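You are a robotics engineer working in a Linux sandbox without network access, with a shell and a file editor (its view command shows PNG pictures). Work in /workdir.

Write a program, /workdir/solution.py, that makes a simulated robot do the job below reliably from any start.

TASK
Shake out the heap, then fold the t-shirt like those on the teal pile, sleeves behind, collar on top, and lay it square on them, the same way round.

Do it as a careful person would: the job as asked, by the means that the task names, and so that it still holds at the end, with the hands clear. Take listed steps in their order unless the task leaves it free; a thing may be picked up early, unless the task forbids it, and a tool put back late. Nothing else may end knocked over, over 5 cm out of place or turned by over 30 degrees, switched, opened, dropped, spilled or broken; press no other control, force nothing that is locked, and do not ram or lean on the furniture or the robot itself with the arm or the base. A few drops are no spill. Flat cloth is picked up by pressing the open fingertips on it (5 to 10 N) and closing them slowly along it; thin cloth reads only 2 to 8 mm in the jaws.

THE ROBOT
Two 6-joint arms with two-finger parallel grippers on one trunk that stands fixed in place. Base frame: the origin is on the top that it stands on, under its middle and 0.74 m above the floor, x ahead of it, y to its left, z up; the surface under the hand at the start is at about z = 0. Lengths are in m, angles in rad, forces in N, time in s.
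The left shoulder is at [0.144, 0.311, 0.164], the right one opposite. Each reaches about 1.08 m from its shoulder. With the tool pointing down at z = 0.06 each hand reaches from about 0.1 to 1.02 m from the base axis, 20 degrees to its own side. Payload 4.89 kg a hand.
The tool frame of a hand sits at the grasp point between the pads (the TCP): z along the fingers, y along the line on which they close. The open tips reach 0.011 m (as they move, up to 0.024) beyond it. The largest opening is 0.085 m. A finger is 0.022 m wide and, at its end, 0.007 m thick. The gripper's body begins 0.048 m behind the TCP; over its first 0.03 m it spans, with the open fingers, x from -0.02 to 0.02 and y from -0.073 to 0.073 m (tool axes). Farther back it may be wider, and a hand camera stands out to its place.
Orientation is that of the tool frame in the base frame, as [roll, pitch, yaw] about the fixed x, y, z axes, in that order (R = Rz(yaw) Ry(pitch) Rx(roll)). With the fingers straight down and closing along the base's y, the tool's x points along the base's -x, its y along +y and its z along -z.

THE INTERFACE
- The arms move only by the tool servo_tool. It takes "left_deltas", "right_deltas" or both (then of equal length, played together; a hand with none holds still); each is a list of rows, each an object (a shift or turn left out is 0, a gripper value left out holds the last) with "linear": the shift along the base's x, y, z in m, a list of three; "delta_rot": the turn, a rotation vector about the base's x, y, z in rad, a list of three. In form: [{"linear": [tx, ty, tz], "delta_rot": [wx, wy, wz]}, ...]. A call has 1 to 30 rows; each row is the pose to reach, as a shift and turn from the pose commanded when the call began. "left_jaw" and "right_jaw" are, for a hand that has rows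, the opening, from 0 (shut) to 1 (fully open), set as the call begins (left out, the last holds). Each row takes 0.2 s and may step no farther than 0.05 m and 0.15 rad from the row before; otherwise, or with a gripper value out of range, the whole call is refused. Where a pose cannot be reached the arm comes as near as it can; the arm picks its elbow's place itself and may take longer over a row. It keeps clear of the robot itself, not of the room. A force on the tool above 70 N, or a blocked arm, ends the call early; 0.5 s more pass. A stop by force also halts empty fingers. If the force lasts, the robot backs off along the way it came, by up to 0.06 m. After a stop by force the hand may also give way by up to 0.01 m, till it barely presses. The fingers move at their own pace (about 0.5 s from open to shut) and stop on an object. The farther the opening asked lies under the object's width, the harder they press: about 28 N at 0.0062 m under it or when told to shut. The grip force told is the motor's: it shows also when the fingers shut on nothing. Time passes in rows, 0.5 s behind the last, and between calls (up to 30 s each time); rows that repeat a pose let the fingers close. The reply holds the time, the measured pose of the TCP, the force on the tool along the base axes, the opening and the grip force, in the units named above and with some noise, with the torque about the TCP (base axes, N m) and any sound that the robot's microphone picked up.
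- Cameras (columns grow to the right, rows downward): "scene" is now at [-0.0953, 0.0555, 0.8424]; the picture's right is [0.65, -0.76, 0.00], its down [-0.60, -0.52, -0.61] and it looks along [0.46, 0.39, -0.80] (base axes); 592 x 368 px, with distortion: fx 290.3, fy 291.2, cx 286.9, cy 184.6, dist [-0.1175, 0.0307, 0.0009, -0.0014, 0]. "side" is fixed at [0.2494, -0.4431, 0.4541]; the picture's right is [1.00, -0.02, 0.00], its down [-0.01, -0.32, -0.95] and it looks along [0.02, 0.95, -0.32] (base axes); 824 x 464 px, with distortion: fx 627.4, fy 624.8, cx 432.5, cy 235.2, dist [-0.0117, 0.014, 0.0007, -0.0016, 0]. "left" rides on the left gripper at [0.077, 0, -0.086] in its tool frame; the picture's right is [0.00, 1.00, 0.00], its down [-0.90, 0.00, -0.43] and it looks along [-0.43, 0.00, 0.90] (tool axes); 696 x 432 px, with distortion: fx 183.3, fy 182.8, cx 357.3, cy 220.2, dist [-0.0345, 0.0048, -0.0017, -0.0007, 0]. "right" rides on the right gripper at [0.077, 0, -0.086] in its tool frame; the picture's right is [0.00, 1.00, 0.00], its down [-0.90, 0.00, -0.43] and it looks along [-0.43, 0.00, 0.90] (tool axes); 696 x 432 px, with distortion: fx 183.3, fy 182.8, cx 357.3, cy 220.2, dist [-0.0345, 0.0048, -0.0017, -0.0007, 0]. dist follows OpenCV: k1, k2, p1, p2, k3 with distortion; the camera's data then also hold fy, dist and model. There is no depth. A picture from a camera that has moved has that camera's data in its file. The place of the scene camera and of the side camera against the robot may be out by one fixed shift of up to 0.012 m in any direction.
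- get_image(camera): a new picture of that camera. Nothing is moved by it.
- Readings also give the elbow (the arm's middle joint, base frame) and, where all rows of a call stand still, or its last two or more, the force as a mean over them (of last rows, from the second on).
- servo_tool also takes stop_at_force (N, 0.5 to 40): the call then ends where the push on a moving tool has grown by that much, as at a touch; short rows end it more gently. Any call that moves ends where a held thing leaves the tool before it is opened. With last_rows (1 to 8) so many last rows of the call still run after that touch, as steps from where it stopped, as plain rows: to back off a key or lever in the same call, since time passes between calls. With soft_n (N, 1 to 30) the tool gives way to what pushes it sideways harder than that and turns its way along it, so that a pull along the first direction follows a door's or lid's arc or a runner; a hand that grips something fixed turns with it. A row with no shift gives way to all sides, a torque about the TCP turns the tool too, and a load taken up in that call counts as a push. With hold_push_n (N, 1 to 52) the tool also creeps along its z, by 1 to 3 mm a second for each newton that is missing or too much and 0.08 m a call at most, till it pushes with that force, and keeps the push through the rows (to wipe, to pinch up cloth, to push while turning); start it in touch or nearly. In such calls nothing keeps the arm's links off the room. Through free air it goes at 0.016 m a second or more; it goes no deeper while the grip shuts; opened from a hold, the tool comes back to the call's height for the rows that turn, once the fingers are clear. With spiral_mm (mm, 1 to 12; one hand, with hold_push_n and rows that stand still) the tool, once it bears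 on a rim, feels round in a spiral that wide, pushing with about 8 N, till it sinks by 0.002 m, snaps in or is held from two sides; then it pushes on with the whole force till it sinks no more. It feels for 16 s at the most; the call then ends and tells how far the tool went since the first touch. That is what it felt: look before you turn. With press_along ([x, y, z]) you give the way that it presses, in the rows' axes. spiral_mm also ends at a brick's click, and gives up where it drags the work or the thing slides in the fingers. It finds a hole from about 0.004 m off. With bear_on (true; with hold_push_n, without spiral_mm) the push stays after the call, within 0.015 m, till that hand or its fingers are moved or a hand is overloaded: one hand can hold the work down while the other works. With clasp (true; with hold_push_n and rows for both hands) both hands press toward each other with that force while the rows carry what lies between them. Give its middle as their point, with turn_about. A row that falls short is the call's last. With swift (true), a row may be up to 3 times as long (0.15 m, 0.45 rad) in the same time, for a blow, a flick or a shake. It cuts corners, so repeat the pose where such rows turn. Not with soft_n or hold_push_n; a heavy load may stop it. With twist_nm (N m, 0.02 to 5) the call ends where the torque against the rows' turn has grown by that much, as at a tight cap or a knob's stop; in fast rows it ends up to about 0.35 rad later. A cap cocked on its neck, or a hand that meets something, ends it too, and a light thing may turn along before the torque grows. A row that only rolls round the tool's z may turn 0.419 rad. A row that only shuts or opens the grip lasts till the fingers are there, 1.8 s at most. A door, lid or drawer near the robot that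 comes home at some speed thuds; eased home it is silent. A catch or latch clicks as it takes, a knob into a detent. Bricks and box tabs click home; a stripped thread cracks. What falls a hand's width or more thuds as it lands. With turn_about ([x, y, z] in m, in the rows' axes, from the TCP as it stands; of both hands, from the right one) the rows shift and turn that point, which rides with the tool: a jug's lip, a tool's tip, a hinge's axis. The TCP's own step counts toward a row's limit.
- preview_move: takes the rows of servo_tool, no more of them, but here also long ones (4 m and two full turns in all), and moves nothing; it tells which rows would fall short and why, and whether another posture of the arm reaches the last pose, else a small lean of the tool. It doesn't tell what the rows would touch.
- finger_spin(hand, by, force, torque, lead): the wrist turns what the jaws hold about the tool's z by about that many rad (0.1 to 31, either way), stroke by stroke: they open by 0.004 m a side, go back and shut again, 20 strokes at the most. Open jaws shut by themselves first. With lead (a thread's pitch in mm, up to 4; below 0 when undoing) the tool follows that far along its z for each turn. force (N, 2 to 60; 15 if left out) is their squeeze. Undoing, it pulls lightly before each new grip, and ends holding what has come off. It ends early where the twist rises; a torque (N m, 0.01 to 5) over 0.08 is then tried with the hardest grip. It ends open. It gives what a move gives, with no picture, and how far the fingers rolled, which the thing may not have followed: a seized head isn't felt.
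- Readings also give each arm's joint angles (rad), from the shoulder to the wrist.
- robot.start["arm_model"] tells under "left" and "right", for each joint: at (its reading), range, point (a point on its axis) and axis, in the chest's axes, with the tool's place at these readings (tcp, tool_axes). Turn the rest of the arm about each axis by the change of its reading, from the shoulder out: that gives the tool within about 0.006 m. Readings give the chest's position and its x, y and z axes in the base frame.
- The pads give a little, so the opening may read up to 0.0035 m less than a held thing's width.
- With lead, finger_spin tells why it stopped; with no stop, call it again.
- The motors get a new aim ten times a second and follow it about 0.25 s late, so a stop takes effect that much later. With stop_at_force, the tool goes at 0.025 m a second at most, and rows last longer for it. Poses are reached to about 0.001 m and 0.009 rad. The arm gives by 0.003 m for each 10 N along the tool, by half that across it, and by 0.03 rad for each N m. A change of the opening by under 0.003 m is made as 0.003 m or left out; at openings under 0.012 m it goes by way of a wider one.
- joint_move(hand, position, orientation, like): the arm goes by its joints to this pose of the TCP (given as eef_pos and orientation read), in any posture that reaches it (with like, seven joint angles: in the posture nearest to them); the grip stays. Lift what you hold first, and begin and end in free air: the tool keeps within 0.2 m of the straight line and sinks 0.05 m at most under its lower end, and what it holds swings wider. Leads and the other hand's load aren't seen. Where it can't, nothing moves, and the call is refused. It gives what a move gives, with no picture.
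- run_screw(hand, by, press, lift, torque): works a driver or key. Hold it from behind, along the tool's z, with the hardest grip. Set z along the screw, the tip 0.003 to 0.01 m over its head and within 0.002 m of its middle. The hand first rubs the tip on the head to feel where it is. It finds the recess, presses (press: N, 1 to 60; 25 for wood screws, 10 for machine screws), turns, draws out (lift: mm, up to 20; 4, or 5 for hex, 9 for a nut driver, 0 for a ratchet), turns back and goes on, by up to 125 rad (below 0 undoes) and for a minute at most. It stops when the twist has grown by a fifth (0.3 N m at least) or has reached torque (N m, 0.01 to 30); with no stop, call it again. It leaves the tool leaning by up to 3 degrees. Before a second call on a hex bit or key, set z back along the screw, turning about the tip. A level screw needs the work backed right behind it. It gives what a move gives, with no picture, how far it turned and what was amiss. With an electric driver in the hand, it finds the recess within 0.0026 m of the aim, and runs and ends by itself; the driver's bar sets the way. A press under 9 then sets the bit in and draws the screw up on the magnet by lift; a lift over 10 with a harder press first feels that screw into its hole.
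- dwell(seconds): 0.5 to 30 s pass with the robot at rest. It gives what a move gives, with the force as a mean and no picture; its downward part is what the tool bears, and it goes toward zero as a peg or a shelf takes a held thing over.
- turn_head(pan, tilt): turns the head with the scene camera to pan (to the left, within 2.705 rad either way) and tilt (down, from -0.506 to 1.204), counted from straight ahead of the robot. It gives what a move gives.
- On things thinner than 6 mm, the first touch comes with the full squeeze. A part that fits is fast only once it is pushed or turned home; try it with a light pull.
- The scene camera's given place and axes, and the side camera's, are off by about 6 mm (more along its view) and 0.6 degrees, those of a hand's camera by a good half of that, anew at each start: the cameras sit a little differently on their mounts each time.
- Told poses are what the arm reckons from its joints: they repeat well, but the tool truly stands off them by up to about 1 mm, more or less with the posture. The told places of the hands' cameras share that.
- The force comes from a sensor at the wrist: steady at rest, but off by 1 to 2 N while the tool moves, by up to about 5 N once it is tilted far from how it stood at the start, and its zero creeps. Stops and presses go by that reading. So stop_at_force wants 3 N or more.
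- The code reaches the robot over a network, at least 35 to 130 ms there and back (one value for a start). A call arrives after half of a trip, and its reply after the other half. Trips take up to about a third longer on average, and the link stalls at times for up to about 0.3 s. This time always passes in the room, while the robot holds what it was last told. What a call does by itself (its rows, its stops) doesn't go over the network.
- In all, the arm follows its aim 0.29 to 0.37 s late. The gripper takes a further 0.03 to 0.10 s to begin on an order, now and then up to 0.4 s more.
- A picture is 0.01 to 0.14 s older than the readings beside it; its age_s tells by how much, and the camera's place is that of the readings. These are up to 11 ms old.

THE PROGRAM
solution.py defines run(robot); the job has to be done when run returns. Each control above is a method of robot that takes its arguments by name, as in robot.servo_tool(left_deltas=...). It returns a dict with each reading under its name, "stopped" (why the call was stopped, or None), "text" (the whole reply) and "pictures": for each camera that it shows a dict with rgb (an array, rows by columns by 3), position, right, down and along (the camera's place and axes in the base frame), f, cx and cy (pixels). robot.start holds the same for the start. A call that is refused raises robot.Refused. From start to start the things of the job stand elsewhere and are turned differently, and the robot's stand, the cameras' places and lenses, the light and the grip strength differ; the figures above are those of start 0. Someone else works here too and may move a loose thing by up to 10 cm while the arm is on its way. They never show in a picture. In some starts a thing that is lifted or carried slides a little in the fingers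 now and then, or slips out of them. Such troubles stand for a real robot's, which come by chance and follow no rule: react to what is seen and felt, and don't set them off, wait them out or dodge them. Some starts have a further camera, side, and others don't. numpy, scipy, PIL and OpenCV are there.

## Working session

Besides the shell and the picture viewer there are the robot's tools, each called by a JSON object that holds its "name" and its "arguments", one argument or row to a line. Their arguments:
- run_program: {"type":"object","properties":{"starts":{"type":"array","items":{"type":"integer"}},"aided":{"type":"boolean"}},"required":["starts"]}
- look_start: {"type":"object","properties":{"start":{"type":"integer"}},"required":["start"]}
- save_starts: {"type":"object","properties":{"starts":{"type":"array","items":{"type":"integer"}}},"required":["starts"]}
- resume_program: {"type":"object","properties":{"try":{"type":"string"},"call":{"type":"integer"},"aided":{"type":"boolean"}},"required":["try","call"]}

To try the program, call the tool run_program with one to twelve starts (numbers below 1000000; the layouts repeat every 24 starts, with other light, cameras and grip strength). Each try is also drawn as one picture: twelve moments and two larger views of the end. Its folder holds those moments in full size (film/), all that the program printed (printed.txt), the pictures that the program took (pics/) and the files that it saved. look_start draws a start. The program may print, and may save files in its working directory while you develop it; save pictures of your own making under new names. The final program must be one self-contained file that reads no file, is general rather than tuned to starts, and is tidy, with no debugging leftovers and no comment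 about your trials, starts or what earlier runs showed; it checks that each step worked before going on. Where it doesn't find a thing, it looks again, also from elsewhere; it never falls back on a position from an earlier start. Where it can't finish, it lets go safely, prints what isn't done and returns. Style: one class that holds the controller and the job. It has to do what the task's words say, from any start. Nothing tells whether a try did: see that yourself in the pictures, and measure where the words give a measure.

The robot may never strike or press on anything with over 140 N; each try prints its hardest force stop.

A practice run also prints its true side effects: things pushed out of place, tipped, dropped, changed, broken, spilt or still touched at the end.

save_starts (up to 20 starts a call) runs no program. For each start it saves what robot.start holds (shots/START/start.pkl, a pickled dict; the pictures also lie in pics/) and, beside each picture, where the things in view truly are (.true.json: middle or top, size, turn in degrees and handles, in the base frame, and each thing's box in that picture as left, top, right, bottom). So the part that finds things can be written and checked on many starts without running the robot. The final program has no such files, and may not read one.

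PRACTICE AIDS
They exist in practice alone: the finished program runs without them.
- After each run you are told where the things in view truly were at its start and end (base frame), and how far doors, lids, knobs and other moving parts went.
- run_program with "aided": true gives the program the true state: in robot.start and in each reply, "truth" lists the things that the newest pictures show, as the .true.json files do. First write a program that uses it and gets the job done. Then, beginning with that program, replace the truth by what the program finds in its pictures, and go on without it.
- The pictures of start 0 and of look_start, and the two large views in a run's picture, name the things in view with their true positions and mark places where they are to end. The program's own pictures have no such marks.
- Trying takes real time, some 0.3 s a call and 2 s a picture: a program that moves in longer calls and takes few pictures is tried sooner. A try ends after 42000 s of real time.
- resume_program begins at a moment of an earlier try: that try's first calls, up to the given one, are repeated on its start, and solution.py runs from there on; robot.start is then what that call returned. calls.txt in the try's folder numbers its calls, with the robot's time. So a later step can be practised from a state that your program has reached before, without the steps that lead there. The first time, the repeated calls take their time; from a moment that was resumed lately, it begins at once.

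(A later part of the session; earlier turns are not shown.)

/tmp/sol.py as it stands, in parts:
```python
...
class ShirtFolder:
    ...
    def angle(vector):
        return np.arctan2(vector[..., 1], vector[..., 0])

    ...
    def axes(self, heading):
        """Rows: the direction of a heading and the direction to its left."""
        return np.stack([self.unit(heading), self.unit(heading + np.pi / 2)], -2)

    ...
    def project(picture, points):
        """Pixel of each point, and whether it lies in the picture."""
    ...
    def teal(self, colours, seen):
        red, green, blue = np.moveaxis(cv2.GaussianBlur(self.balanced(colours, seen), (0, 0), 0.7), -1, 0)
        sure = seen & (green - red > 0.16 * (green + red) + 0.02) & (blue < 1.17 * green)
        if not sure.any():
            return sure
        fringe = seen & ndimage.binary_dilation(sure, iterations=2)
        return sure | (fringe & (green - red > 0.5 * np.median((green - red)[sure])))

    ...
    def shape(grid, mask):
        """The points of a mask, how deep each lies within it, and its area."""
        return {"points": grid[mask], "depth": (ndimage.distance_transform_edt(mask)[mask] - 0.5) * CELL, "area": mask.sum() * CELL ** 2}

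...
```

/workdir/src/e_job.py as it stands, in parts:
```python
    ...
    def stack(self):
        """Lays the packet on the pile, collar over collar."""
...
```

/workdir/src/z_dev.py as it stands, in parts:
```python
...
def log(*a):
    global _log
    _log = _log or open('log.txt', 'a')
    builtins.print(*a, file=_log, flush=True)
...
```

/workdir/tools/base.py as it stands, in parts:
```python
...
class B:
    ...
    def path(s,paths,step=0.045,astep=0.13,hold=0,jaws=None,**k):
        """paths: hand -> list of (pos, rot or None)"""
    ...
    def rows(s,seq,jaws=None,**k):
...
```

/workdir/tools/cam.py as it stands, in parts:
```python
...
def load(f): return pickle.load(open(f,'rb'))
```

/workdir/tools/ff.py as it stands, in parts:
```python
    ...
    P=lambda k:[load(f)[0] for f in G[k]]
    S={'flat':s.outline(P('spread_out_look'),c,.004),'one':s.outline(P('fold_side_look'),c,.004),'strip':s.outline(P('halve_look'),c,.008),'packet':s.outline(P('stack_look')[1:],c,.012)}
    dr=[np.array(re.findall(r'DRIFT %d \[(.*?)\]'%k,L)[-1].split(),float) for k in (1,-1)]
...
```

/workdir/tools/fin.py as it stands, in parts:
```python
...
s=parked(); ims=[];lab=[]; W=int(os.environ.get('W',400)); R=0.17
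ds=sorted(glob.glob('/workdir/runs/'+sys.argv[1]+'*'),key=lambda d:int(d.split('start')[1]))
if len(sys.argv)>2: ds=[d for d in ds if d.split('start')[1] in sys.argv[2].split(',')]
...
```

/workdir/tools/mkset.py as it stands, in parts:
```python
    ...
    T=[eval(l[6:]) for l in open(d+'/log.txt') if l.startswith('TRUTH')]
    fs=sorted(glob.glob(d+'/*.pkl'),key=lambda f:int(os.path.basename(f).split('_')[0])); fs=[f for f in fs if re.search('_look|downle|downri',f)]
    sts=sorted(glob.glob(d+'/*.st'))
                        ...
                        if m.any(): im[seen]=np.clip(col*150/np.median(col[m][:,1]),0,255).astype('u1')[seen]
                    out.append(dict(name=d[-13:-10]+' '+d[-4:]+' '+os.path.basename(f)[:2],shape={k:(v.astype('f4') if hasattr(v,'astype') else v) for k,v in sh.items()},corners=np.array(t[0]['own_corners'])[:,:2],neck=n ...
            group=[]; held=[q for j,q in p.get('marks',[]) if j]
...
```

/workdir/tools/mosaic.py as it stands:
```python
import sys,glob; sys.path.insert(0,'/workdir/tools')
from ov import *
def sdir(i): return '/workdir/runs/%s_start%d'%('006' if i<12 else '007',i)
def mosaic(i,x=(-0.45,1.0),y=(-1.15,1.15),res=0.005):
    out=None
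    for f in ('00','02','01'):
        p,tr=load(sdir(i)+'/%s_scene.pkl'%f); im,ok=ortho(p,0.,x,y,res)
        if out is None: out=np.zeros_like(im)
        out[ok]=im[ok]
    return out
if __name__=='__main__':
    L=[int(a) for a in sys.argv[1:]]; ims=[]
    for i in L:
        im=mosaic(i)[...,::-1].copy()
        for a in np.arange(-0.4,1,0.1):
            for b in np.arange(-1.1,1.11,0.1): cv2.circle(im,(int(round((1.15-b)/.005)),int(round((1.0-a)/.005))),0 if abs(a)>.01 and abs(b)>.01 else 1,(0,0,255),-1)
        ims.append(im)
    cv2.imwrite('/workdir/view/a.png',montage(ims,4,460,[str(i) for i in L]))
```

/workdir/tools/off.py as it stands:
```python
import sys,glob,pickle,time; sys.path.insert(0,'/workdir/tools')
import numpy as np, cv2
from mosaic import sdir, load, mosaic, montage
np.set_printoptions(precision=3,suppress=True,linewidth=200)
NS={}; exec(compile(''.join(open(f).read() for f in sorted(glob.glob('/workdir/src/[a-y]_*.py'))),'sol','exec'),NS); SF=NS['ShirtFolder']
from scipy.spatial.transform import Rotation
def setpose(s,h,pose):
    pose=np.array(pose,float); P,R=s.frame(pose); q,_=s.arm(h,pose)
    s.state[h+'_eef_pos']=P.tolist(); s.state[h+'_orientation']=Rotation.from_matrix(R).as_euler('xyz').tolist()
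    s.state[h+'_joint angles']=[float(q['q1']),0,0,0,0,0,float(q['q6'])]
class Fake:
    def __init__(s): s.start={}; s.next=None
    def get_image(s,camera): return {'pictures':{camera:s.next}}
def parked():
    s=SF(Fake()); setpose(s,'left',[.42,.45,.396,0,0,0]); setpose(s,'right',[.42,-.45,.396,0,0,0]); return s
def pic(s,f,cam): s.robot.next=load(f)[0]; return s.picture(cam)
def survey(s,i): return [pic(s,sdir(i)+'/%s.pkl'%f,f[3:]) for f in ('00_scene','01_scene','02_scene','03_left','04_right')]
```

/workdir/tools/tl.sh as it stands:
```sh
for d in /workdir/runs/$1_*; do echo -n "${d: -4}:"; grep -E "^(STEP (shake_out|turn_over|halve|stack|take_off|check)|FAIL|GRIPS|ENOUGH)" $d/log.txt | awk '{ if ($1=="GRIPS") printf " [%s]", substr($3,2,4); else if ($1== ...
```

View /workdir/view/a.png

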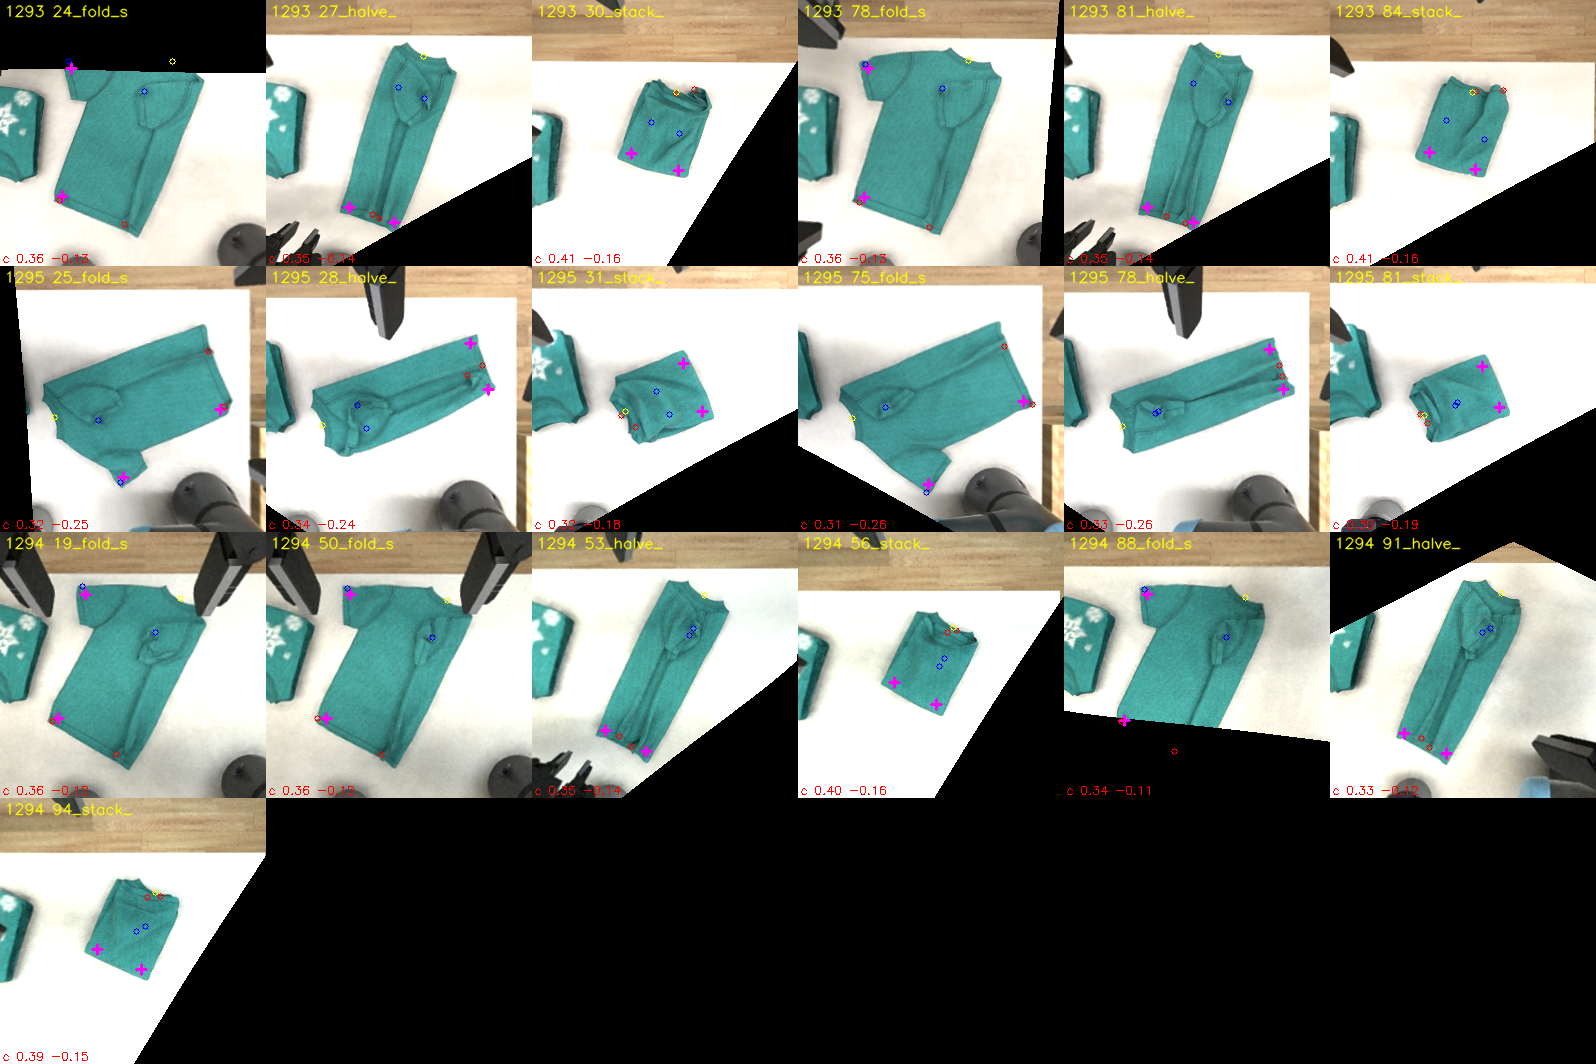

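```bash
cd /workdir && cat > tools/hz.py <<'EOF'
"""hz.py run_start,... : zoom of every strip's hem and of the packet after it, aligned (hem down)"""
from off import *
import os,re
s=parked(); rows=[]; lab=[]; K=float(os.environ.get('K',0.0007))
def view(f,c,h,ra,rb,z,T):
    p=load(f)[0]; loc=np.stack(np.meshgrid(np.arange(ra[0],ra[1],K),np.arange(-rb,rb,K),indexing='ij'),-1); P=c+loc@s.axes(h); P=np.concatenate([P,np.full(P.shape[:2]+(1,),z)],-1)
    u,v,ins=s.project(p,P); col=cv2.remap(p['rgb'].astype('f4'),u.astype('f4'),v.astype('f4'),cv2.INTER_CUBIC); m=s.teal(col,ins)
    g=col[...,1]/np.median(col[m][:,1]); im=np.repeat(np.clip(140+330*(g-1),0,255).astype('u1')[...,None],3,-1).copy()
    px=lambda q:tuple(int(x) for x in (((np.array(q[:2])-c)@s.axes(h).T-[ra[0],-rb])/K)[::-1])
    for j,q in T[1]:
        if not j: cv2.drawMarker(im,px(q),(255,0,255),0,10,1)
    if T[0]:
        for q in T[0]['own_corners'][:2]: cv2.circle(im,px(q),4,(0,0,255),1)
    return im
for n in sys.argv[1].split(','):
    d='/workdir/runs/'+n.replace('_','_start'); L=open(d+'/log.txt').read(); T=[eval(l[6:]) for l in L.split('\n') if l.startswith('TRUTH')]
    fs=sorted(glob.glob(d+'/*.pkl'),key=lambda f:int(os.path.basename(f).split('_')[0])); fs=[f for f in fs if re.search('_look|downle|downri',f)]
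    for k,f in enumerate(fs):
        if 'halve_look' in f and 'halve' not in fs[k+1]:
            m=load(f)[0].get('marks')
            if not m: continue
            j=next(j for j in range(k,len(fs)) if 'stack_look' in fs[j] and 'stack_look' not in fs[j+1]); i=k
            while 'halve' in fs[i-1]: i-=1
            tr=lambda k:([x for x in T[k] if 'snow' in x['name']] or [None])[0] if len(T)==len(fs) else None
            c=(m[0][1]+m[2][1])/2; h=s.angle(m[0][1]-m[1][1])
            a=view(fs[i],c,h,(-.2,.04),.11,.008,(tr(i),m)); b=view(fs[j],c,h,(-.43,-.17),.11,.016,(tr(j),load(fs[j])[0].get('marks',[])))
            im=np.vstack([b,a]); cv2.putText(im,n,(2,14),0,0.5,(0,0,255)); rows.append(im)
C=int(os.environ.get('C',5)); rows+=[0*rows[0]]*(-len(rows)%C)
cv2.imwrite('/workdir/view/'+os.environ.get('O','a')+'.png',np.vstack([np.hstack(rows[i:i+C]) for i in range(0,len(rows),C)]))
EOF
tools/py tools/hz.py 048_1293,043_1197,042_1173,048_1295,048_1288,048_1274
```

```text
(no output)
```

View /workdir/view/a.png

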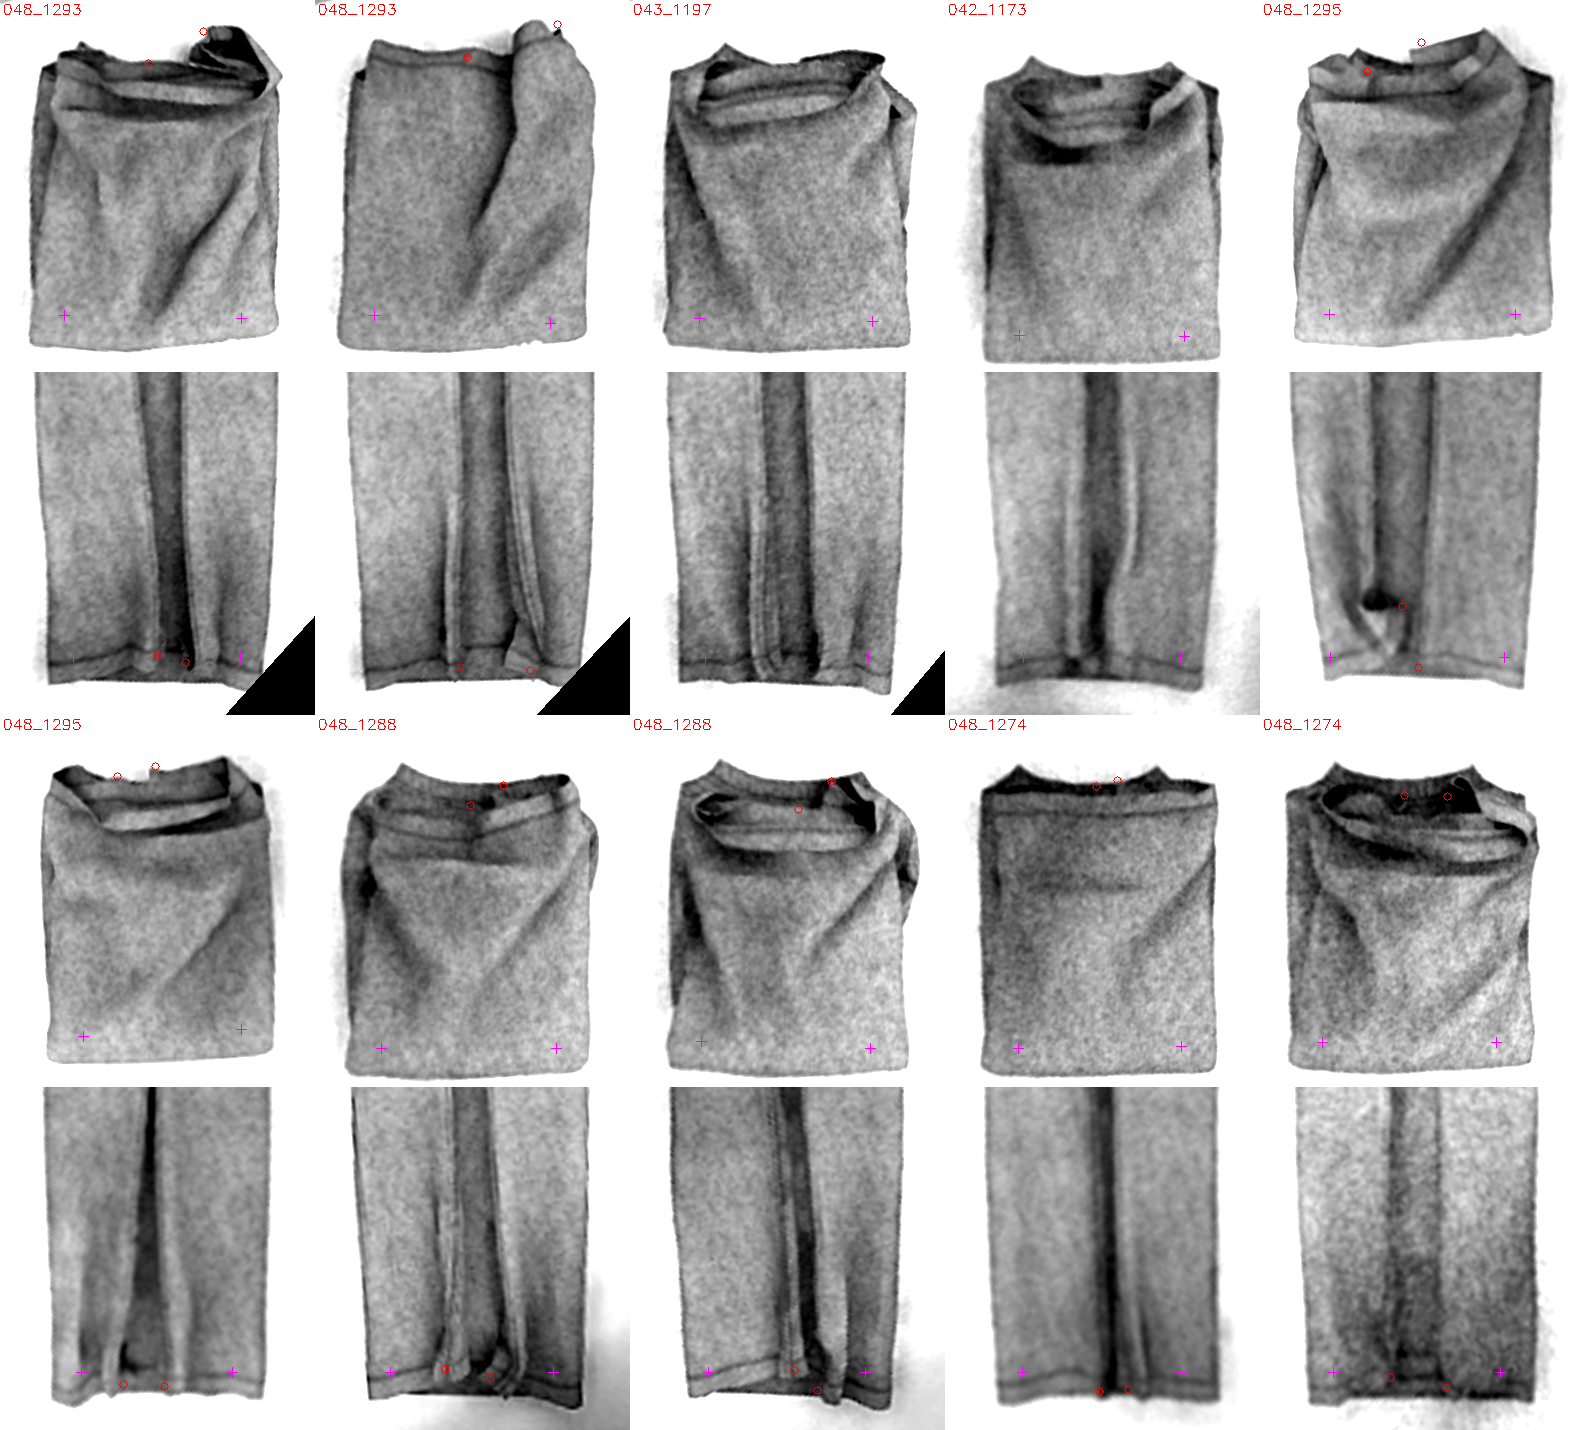

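```bash
cd /workdir && for n in 048_start1293 043_start1197 048_start1295; do echo == $n; grep -A2 -B5 "^PINCH halve" runs/$n/log.txt | cut -c1-220; done; for d in runs/04[1235678]_*; do grep -E "^(SIZE stack|CHECK|PINCH halve)" $d/log.txt | awk -v n=${d: -4} '/^PINCH/{p=$3 $4} /^SIZE/{s=$3" "$4; f=1} /^CHECK/&&f{print n, n%24, p, s, "over", $4; f=0}'; done | sort -k4 | paste - - 
```

```text
== 048_start1293
    servo_tool 4 t 251.4 real 9 L [ 0.164 -0.02   0.003 -1.894  0.108  0.498] [1.3, -0.4, 1.4] 0.0599 R [ 0.127 -0.131  0.     1.244 -0.021  0.144] [-0.3, -0.8, -0.1] 0.0599 
    servo_tool 1 t 252.9 real 31 L [ 0.165 -0.02   0.005 -1.895  0.101  0.5  ] [2.2, -0.2, 5.4] 0.0429 R [ 0.127 -0.131  0.001  1.244 -0.025  0.142] [-0.8, -2.0, 6.7] 0.0408 
    servo_tool 1 t 254.2 real 32 L [ 0.165 -0.021  0.007 -1.897  0.096  0.502] [2.2, -1.2, 8.6] 0.0275 R [ 0.128 -0.131  0.003  1.244 -0.03   0.139] [1.3, -0.4, 6.0] 0.0275 
    servo_tool 1 t 255.5 real 29 L [ 0.165 -0.02   0.008 -1.894  0.098  0.497] [2.6, -0.4, 6.8] 0.0135 R [ 0.128 -0.13   0.004  1.244 -0.03   0.138] [1.7, -0.2, 8.3] 0.014 
    servo_tool 1 t 257.1 real 36 L [ 0.164 -0.02   0.008 -1.898  0.1    0.499] [1.3, -0.8, 7.5] 0.0041 R [ 0.128 -0.13   0.004  1.244 -0.025  0.138] [0.4, -0.2, 8.8] 0.0057 
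PINCH halve [0.0041, 0.0057]
    servo_tool 21 t 262.1 real 86 L [ 0.501 -0.133  0.028 -1.892  0.42   0.062] [0.5, -2.8, -1.2] 0.0035 R [ 0.464 -0.245  0.027  1.25   0.419 -0.333] [0.2, 1.0, 1.1] 0.0051 
    servo_tool 5 t 264.1 real 30 L [ 0.518 -0.13   0.149 -1.89   0.418  0.054] [1.0, -1.3, -1.0] 0.0257 R [ 0.48  -0.258  0.147  1.252  0.422 -0.337] [1.0, 0.2, 1.2] 0.0251 
--
    servo_tool 4 t 841.3 real 4 L [ 0.163 -0.024  0.003 -1.886  0.1    0.497] [-0.4, -0.1, 0.6] 0.0599 R [ 0.128 -0.137  0.002  0.761  0.191  0.106] [-0.3, -1.6, 5.3] 0.0605 
    servo_tool 1 t 847.0 real 50 L [ 0.164 -0.024  0.005 -1.887  0.098  0.498] [-0.9, -0.6, 7.9] 0.0408 R [ 0.129 -0.137  0.004  0.758  0.184  0.108] [0.6, -1.7, 7.4] 0.0435 
    servo_tool 1 t 848.3 real 12 L [ 0.165 -0.024  0.007 -1.887  0.098  0.499] [1.3, 0.2, 8.3] 0.0275 R [ 0.129 -0.136  0.004  0.759  0.186  0.101] [1.7, -0.8, 8.7] 0.0275 
    servo_tool 1 t 849.6 real 14 L [ 0.165 -0.024  0.008 -1.886  0.097  0.501] [1.8, -0.9, 8.4] 0.014 R [ 0.128 -0.136  0.006  0.76   0.192  0.097] [0.2, 0.7, 7.8] 0.0149 
    servo_tool 1 t 855.4 real 73 L [ 0.164 -0.024  0.008 -1.887  0.098  0.503] [0.5, -0.9, 8.1] 0.0049 R [ 0.128 -0.136  0.006  0.759  0.189  0.103] [-0.9, -0.1, 9.8] 0.0059 
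PINCH halve [0.0049, 0.0059]
    servo_tool 18 t 859.8 real 58 L [ 0.497 -0.129  0.027 -1.878  0.421  0.058] [1.1, -2.5, -1.6] 0.0043 R [ 0.461 -0.244  0.028  0.765  0.443 -0.308] [1.7, 0.0, 0.7] 0.0051 
    servo_tool 5 t 862.2 real 27 L [ 0.513 -0.127  0.149 -1.878  0.417  0.059] [1.0, -2.5, -2.2] 0.0251 R [ 0.477 -0.255  0.147  0.766  0.439 -0.307] [1.6, 0.5, 0.8] 0.0251 
== 043_start1197
    servo_tool 4 t 188.7 real 12 L [ 0.163 -0.02   0.003 -1.936  0.121  0.488] [1.5, -1.0, -0.4] 0.0596 R [ 0.122 -0.127 -0.     1.209 -0.009  0.091] [-0.5, -0.5, 0.4] 0.0592 
    servo_tool 1 t 189.8 real 27 L [ 0.164 -0.02   0.005 -1.935  0.123  0.488] [1.4, -0.2, 4.4] 0.0429 R [ 0.123 -0.127  0.001  1.211 -0.015  0.09 ] [0.4, -0.4, 4.4] 0.0431 
    servo_tool 1 t 191.1 real 36 L [ 0.163 -0.019  0.006 -1.932  0.124  0.489] [1.0, -0.1, 6.5] 0.0284 R [ 0.124 -0.126  0.003  1.211 -0.018  0.087] [1.3, -0.2, 9.2] 0.0279 
    servo_tool 1 t 192.6 real 38 L [ 0.165 -0.02   0.006 -1.934  0.117  0.496] [2.9, -2.0, 7.9] 0.0147 R [ 0.123 -0.126  0.004  1.211 -0.017  0.091] [1.2, 0.7, 8.6] 0.0141 
    servo_tool 1 t 198.2 real 174 L [ 0.165 -0.02   0.006 -1.935  0.117  0.49 ] [2.2, -2.3, 8.2] 0.004 R [ 0.123 -0.127  0.004  1.211 -0.014  0.087] [1.1, 0.6, 8.5] 0.0068 
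PINCH halve [0.004, 0.0068]
    servo_tool 19 t 202.9 real 164 L [ 0.486 -0.143  0.027 -1.932  0.417  0.265] [0.6, -1.0, 0.2] 0.004 R [ 0.446 -0.25   0.026  1.208  0.556 -0.297] [-1.5, 0.7, 0.0] 0.0059 
    servo_tool 5 t 204.8 real 64 L [ 0.502 -0.133  0.147 -1.931  0.412  0.265] [0.8, -0.9, -0.8] 0.026 R [ 0.466 -0.261  0.145  1.208  0.551 -0.295] [-1.5, 0.2, 0.0] 0.0253 
== 048_start1295
    servo_tool 4 t 289.7 real 7 L [ 0.475 -0.423  0.005 -2.27   0.305  0.405] [-1.5, 0.8, 3.7] 0.0596 R [ 0.362 -0.467 -0.002  0.38   0.026 -0.047] [-0.1, -0.2, 1.3] 0.0592 
    servo_tool 1 t 295.6 real 96 L [ 0.476 -0.422  0.007 -2.262  0.308  0.407] [-1.3, 0.8, 6.5] 0.0432 R [ 0.363 -0.467 -0.     0.381  0.024 -0.052] [0.1, 0.2, 6.2] 0.0428 
    servo_tool 1 t 297.1 real 23 L [ 0.475 -0.423  0.009 -2.264  0.304  0.408] [-1.9, 1.4, 6.7] 0.0272 R [ 0.363 -0.467  0.002  0.381  0.021 -0.059] [0.9, 0.4, 7.6] 0.0284 
    servo_tool 1 t 298.5 real 21 L [ 0.475 -0.423  0.009 -2.265  0.306  0.41 ] [-2.6, 0.6, 6.1] 0.0137 R [ 0.363 -0.467  0.003  0.385  0.019 -0.052] [0.6, 0.7, 9.1] 0.0144 
    servo_tool 1 t 304.2 real 98 L [ 0.475 -0.423  0.008 -2.265  0.308  0.411] [-2.1, 1.0, 5.5] 0.0049 R [ 0.363 -0.467  0.003  0.385  0.014 -0.054] [1.2, -0.2, 9.7] 0.0052 
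PINCH halve [0.0049, 0.0052]
    servo_tool 21 t 309.3 real 92 L [ 0.345 -0.097  0.028 -2.258  0.056  0.421] [-1.2, -0.6, 0.7] 0.0043 R [ 0.231 -0.143  0.027  0.377 -0.355  0.41 ] [1.0, -0.7, 0.8] 0.0043 
    servo_tool 5 t 311.3 real 29 L [ 0.347 -0.08   0.149 -2.255  0.055  0.421] [-0.3, -0.1, 0.5] 0.0256 R [ 0.218 -0.128  0.146  0.379 -0.353  0.41 ] [0.7, -0.6, 0.5] 0.0252 
--
    servo_tool 4 t 805.3 real 5 L [ 0.449 -0.437  0.006 -2.281  0.458  0.444] [-1.7, 0.0, 0.4] 0.0599 R [ 0.35  -0.473 -0.001  0.352  0.024 -0.058] [-0.2, 0.5, 0.7] 0.0599 
    servo_tool 1 t 807.3 real 20 L [ 0.449 -0.438  0.007 -2.28   0.457  0.444] [-2.7, 1.1, 8.4] 0.0396 R [ 0.35  -0.473  0.001  0.353  0.018 -0.059] [0.8, 0.9, 6.0] 0.0425 
    servo_tool 1 t 808.6 real 15 L [ 0.449 -0.438  0.009 -2.281  0.456  0.445] [-2.5, 0.9, 8.0] 0.0275 R [ 0.351 -0.473  0.003  0.355  0.014 -0.059] [0.1, 1.7, 8.8] 0.0275 
    servo_tool 1 t 810.0 real 18 L [ 0.449 -0.438  0.01  -2.282  0.463  0.446] [-3.8, 1.0, 6.8] 0.014 R [ 0.351 -0.474  0.004  0.355  0.017 -0.055] [0.3, 0.6, 7.2] 0.0144 
    servo_tool 1 t 815.7 real 84 L [ 0.449 -0.438  0.01  -2.281  0.46   0.443] [-3.2, 0.8, 7.2] 0.0043 R [ 0.351 -0.474  0.004  0.356  0.015 -0.054] [0.7, 0.0, 7.7] 0.0059 
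PINCH halve [0.0043, 0.0059]
    servo_tool 22 t 821.7 real 98 L [ 0.332 -0.119  0.027 -2.292  0.288  0.426] [-2.0, -0.1, 1.2] 0.004 R [ 0.231 -0.156  0.027  0.354 -0.346  0.41 ] [0.9, 0.4, -0.2] 0.0043 
    servo_tool 5 t 823.7 real 18 L [ 0.343 -0.103  0.146 -2.291  0.285  0.426] [-0.8, 0.6, -0.7] 0.0259 R [ 0.217 -0.14   0.146  0.346 -0.345  0.409] [0.4, -0.4, -0.1] 0.0252 
1278 6 [0.0065,0.0068] [0.209 0.173] over 0.016	1278 6 [0.004,0.0065] [0.209 0.175] over 0.012
1233 9 [0.0065,0.0061] [0.211 0.183] over 0.012	1295 23 [0.0043,0.0059] [0.212 0.164] over 0.013
1183 7 [0.0069,0.0069] [0.212 0.167] over 0.011	1231 7 [0.0059,0.0044] [0.212 0.174] over 0.014
1287 15 [0.0043,0.006] [0.212 0.183] over 0.012	1209 9 [0.004,0.0064] [0.212 0.183] over 0.020
1164 12 [0.0064,0.0064] [0.213 0.183] over 0.013	1239 15 [0.0044,0.006] [0.213 0.185] over 0.006
1199 23 [0.0072,0.0043] [0.214 0.167] over 0.015	1225 1 [0.0076,0.008] [0.214 0.17 over 0.010
1195 19 [0.0044,0.006] [0.214 0.174] over 0.007	1174 22 [0.0048,0.006] [0.214 0.177] over 0.006
1289 17 [0.0083,0.0036] [0.214 0.178] over 0.011	1185 9 [0.0043,0.0071] [0.214 0.18 over 0.020
1172 20 [0.0048,0.0071] [0.214 0.181] over 0.015	1173 21 [0.0061,0.0064] [0.215 0.169] over 0.009
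1224 0 [0.0059,0.0043] [0.215 0.176] over 0.015	1197 21 [0.004,0.0068] [0.215 0.177] over 0.010
1182 6 [0.0068,0.0065] [0.215 0.177] over 0.012	1289 17 [0.0063,0.0069] [0.215 0.177] over 0.012
1212 12 [0.004,0.004] [0.215 0.18 over 0.022	1162 10 [0.0043,0.0065] [0.215 0.182] over 0.009
1229 5 [0.004,0.0065] [0.215 0.184] over 0.012	1231 7 [0.0063,0.0063] [0.216 0.165] over 0.008
1274 2 [0.0072,0.0049] [0.216 0.17 over 0.010	1246 22 [0.0065,0.0072] [0.216 0.173] over 0.013
1246 22 [0.0043,0.0065] [0.216 0.175] over 0.016	1217 17 [0.0071,0.0053] [0.216 0.177] over 0.015
1228 4 [0.0047,0.0065] [0.216 0.177] over 0.024	1286 14 [0.0043,0.0047] [0.216 0.178] over 0.010
1211 11 [0.0076,0.0064] [0.216 0.178] over 0.012	1280 8 [0.0073,0.0056] [0.216 0.18 over 0.012
1155 3 [0.0076,0.0069] [0.216 0.182] over 0.023	1157 5 [0.0038,0.0059] [0.216 0.183] over 0.017
1202 2 [0.0047,0.0061] [0.216 0.185] over 0.009	1286 14 [0.0043,0.0059] [0.217 0.171] over 0.011
1225 1 [0.0048,0.0044] [0.217 0.173] over 0.010	1274 2 [0.0061,0.0042] [0.217 0.177] over 0.010
1152 0 [0.0072,0.0068] [0.217 0.177] over 0.014	1228 4 [0.0065,0.0047] [0.217 0.177] over 0.027
1163 11 [0.0043,0.0043] [0.217 0.178] over 0.015	1280 8 [0.0059,0.0069] [0.217 0.178] over 0.015
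1287 15 [0.006,0.0056] [0.217 0.18 over 0.007	1169 17 [0.0048,0.0064] [0.217 0.18 over 0.016
1283 11 [0.0044,0.0052] [0.217 0.181] over 0.013	1242 18 [0.0075,0.0075] [0.217 0.182] over 0.011
1165 13 [0.0065,0.0047] [0.217 0.182] over 0.012	1223 23 [0.0055,0.0075] [0.217 0.19 over 0.023
1294 22 [0.0064,0.0073] [0.218 0.174] over 0.013	1229 5 [0.002,0.0072] [0.218 0.176] over 0.013
1179 3 [0.0053,0.0046] [0.218 0.177] over 0.013	1283 11 [0.0063,0.0063] [0.218 0.178] over 0.019
1192 16 [0.0064,0.0064] [0.218 0.179] over 0.012	1171 19 [0.0084,0.0061] [0.218 0.179] over 0.026
1208 8 [0.005,0.005] [0.218 0.2 over 0.015	1175 23 [0.0044,0.0073] [0.219 0.166] over 0.017
1153 1 [0.0066,0.0066] [0.219 0.172] over 0.010	1189 13 [0.004,0.0048] [0.219 0.176] over 0.012
1200 0 [0.0073,0.0064] [0.219 0.178] over 0.010	1201 1 [0.004,0.0047] [0.219 0.179] over 0.010
1168 16 [0.0048,0.006] [0.219 0.18 over 0.013	1244 20 [0.0072,0.0063] [0.219 0.182] over 0.012
1166 14 [0.0043,0.0043] [0.219 0.186] over 0.011	1227 3 [0.0045,0.0067] [0.219 0.187] over 0.017
1210 10 [0.0085,0.007] [0.219 0.189] over 0.017	1237 13 [0.0069,0.0071] [0.22 0.171] over 0.009
1154 2 [0.0068,0.0068] [0.22 0.172] over 0.016	1158 6 [0.0044,0.0048] [0.22 0.172] over 0.026
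1227 3 [0.0064,0.0051] [0.22 0.177] over 0.009	1160 8 [0.0047,0.0068] [0.22 0.181] over 0.018
1244 20 [0.0075,0.006] [0.22 0.181] over 0.018	1159 7 [0.006,0.0068] [0.22 0.18] over 0.015
1294 22 [0.0048,0.0084] [0.221 0.17 over 0.008	1288 16 [0.0068,0.0077] [0.221 0.176] over 0.009
1288 16 [0.0056,0.0059] [0.221 0.181] over 0.017	1242 18 [0.0065,0.0052] [0.221 0.182] over 0.021
1170 18 [0.0071,0.0069] [0.222 0.173] over 0.010	1190 14 [0.0068,0.0052] [0.222 0.175] over 0.014
1191 15 [0.0043,0.0068] [0.222 0.177] over 0.012	1237 13 [0.0048,0.0069] [0.222 0.177] over 0.012
1224 0 [0.0084,0.0035] [0.222 0.18 over 0.022	1156 4 [0.0072,0.0044] [0.222 0.181] over 0.015
1204 4 [0.0065,0.0065] [0.222 0.184] over 0.016	1295 23 [0.0049,0.0052] [0.222 0.184] over 0.019
1161 9 [0.0046,0.0035] [0.223 0.184] over 0.010	1205 5 [0.0039,0.0065] [0.227 0.187] over 0.010
1293 21 [0.0041,0.0057] [0.232 0.176] over 0.031	1293 21 [0.0049,0.0059] [0.237 0.176] over 0.023
```

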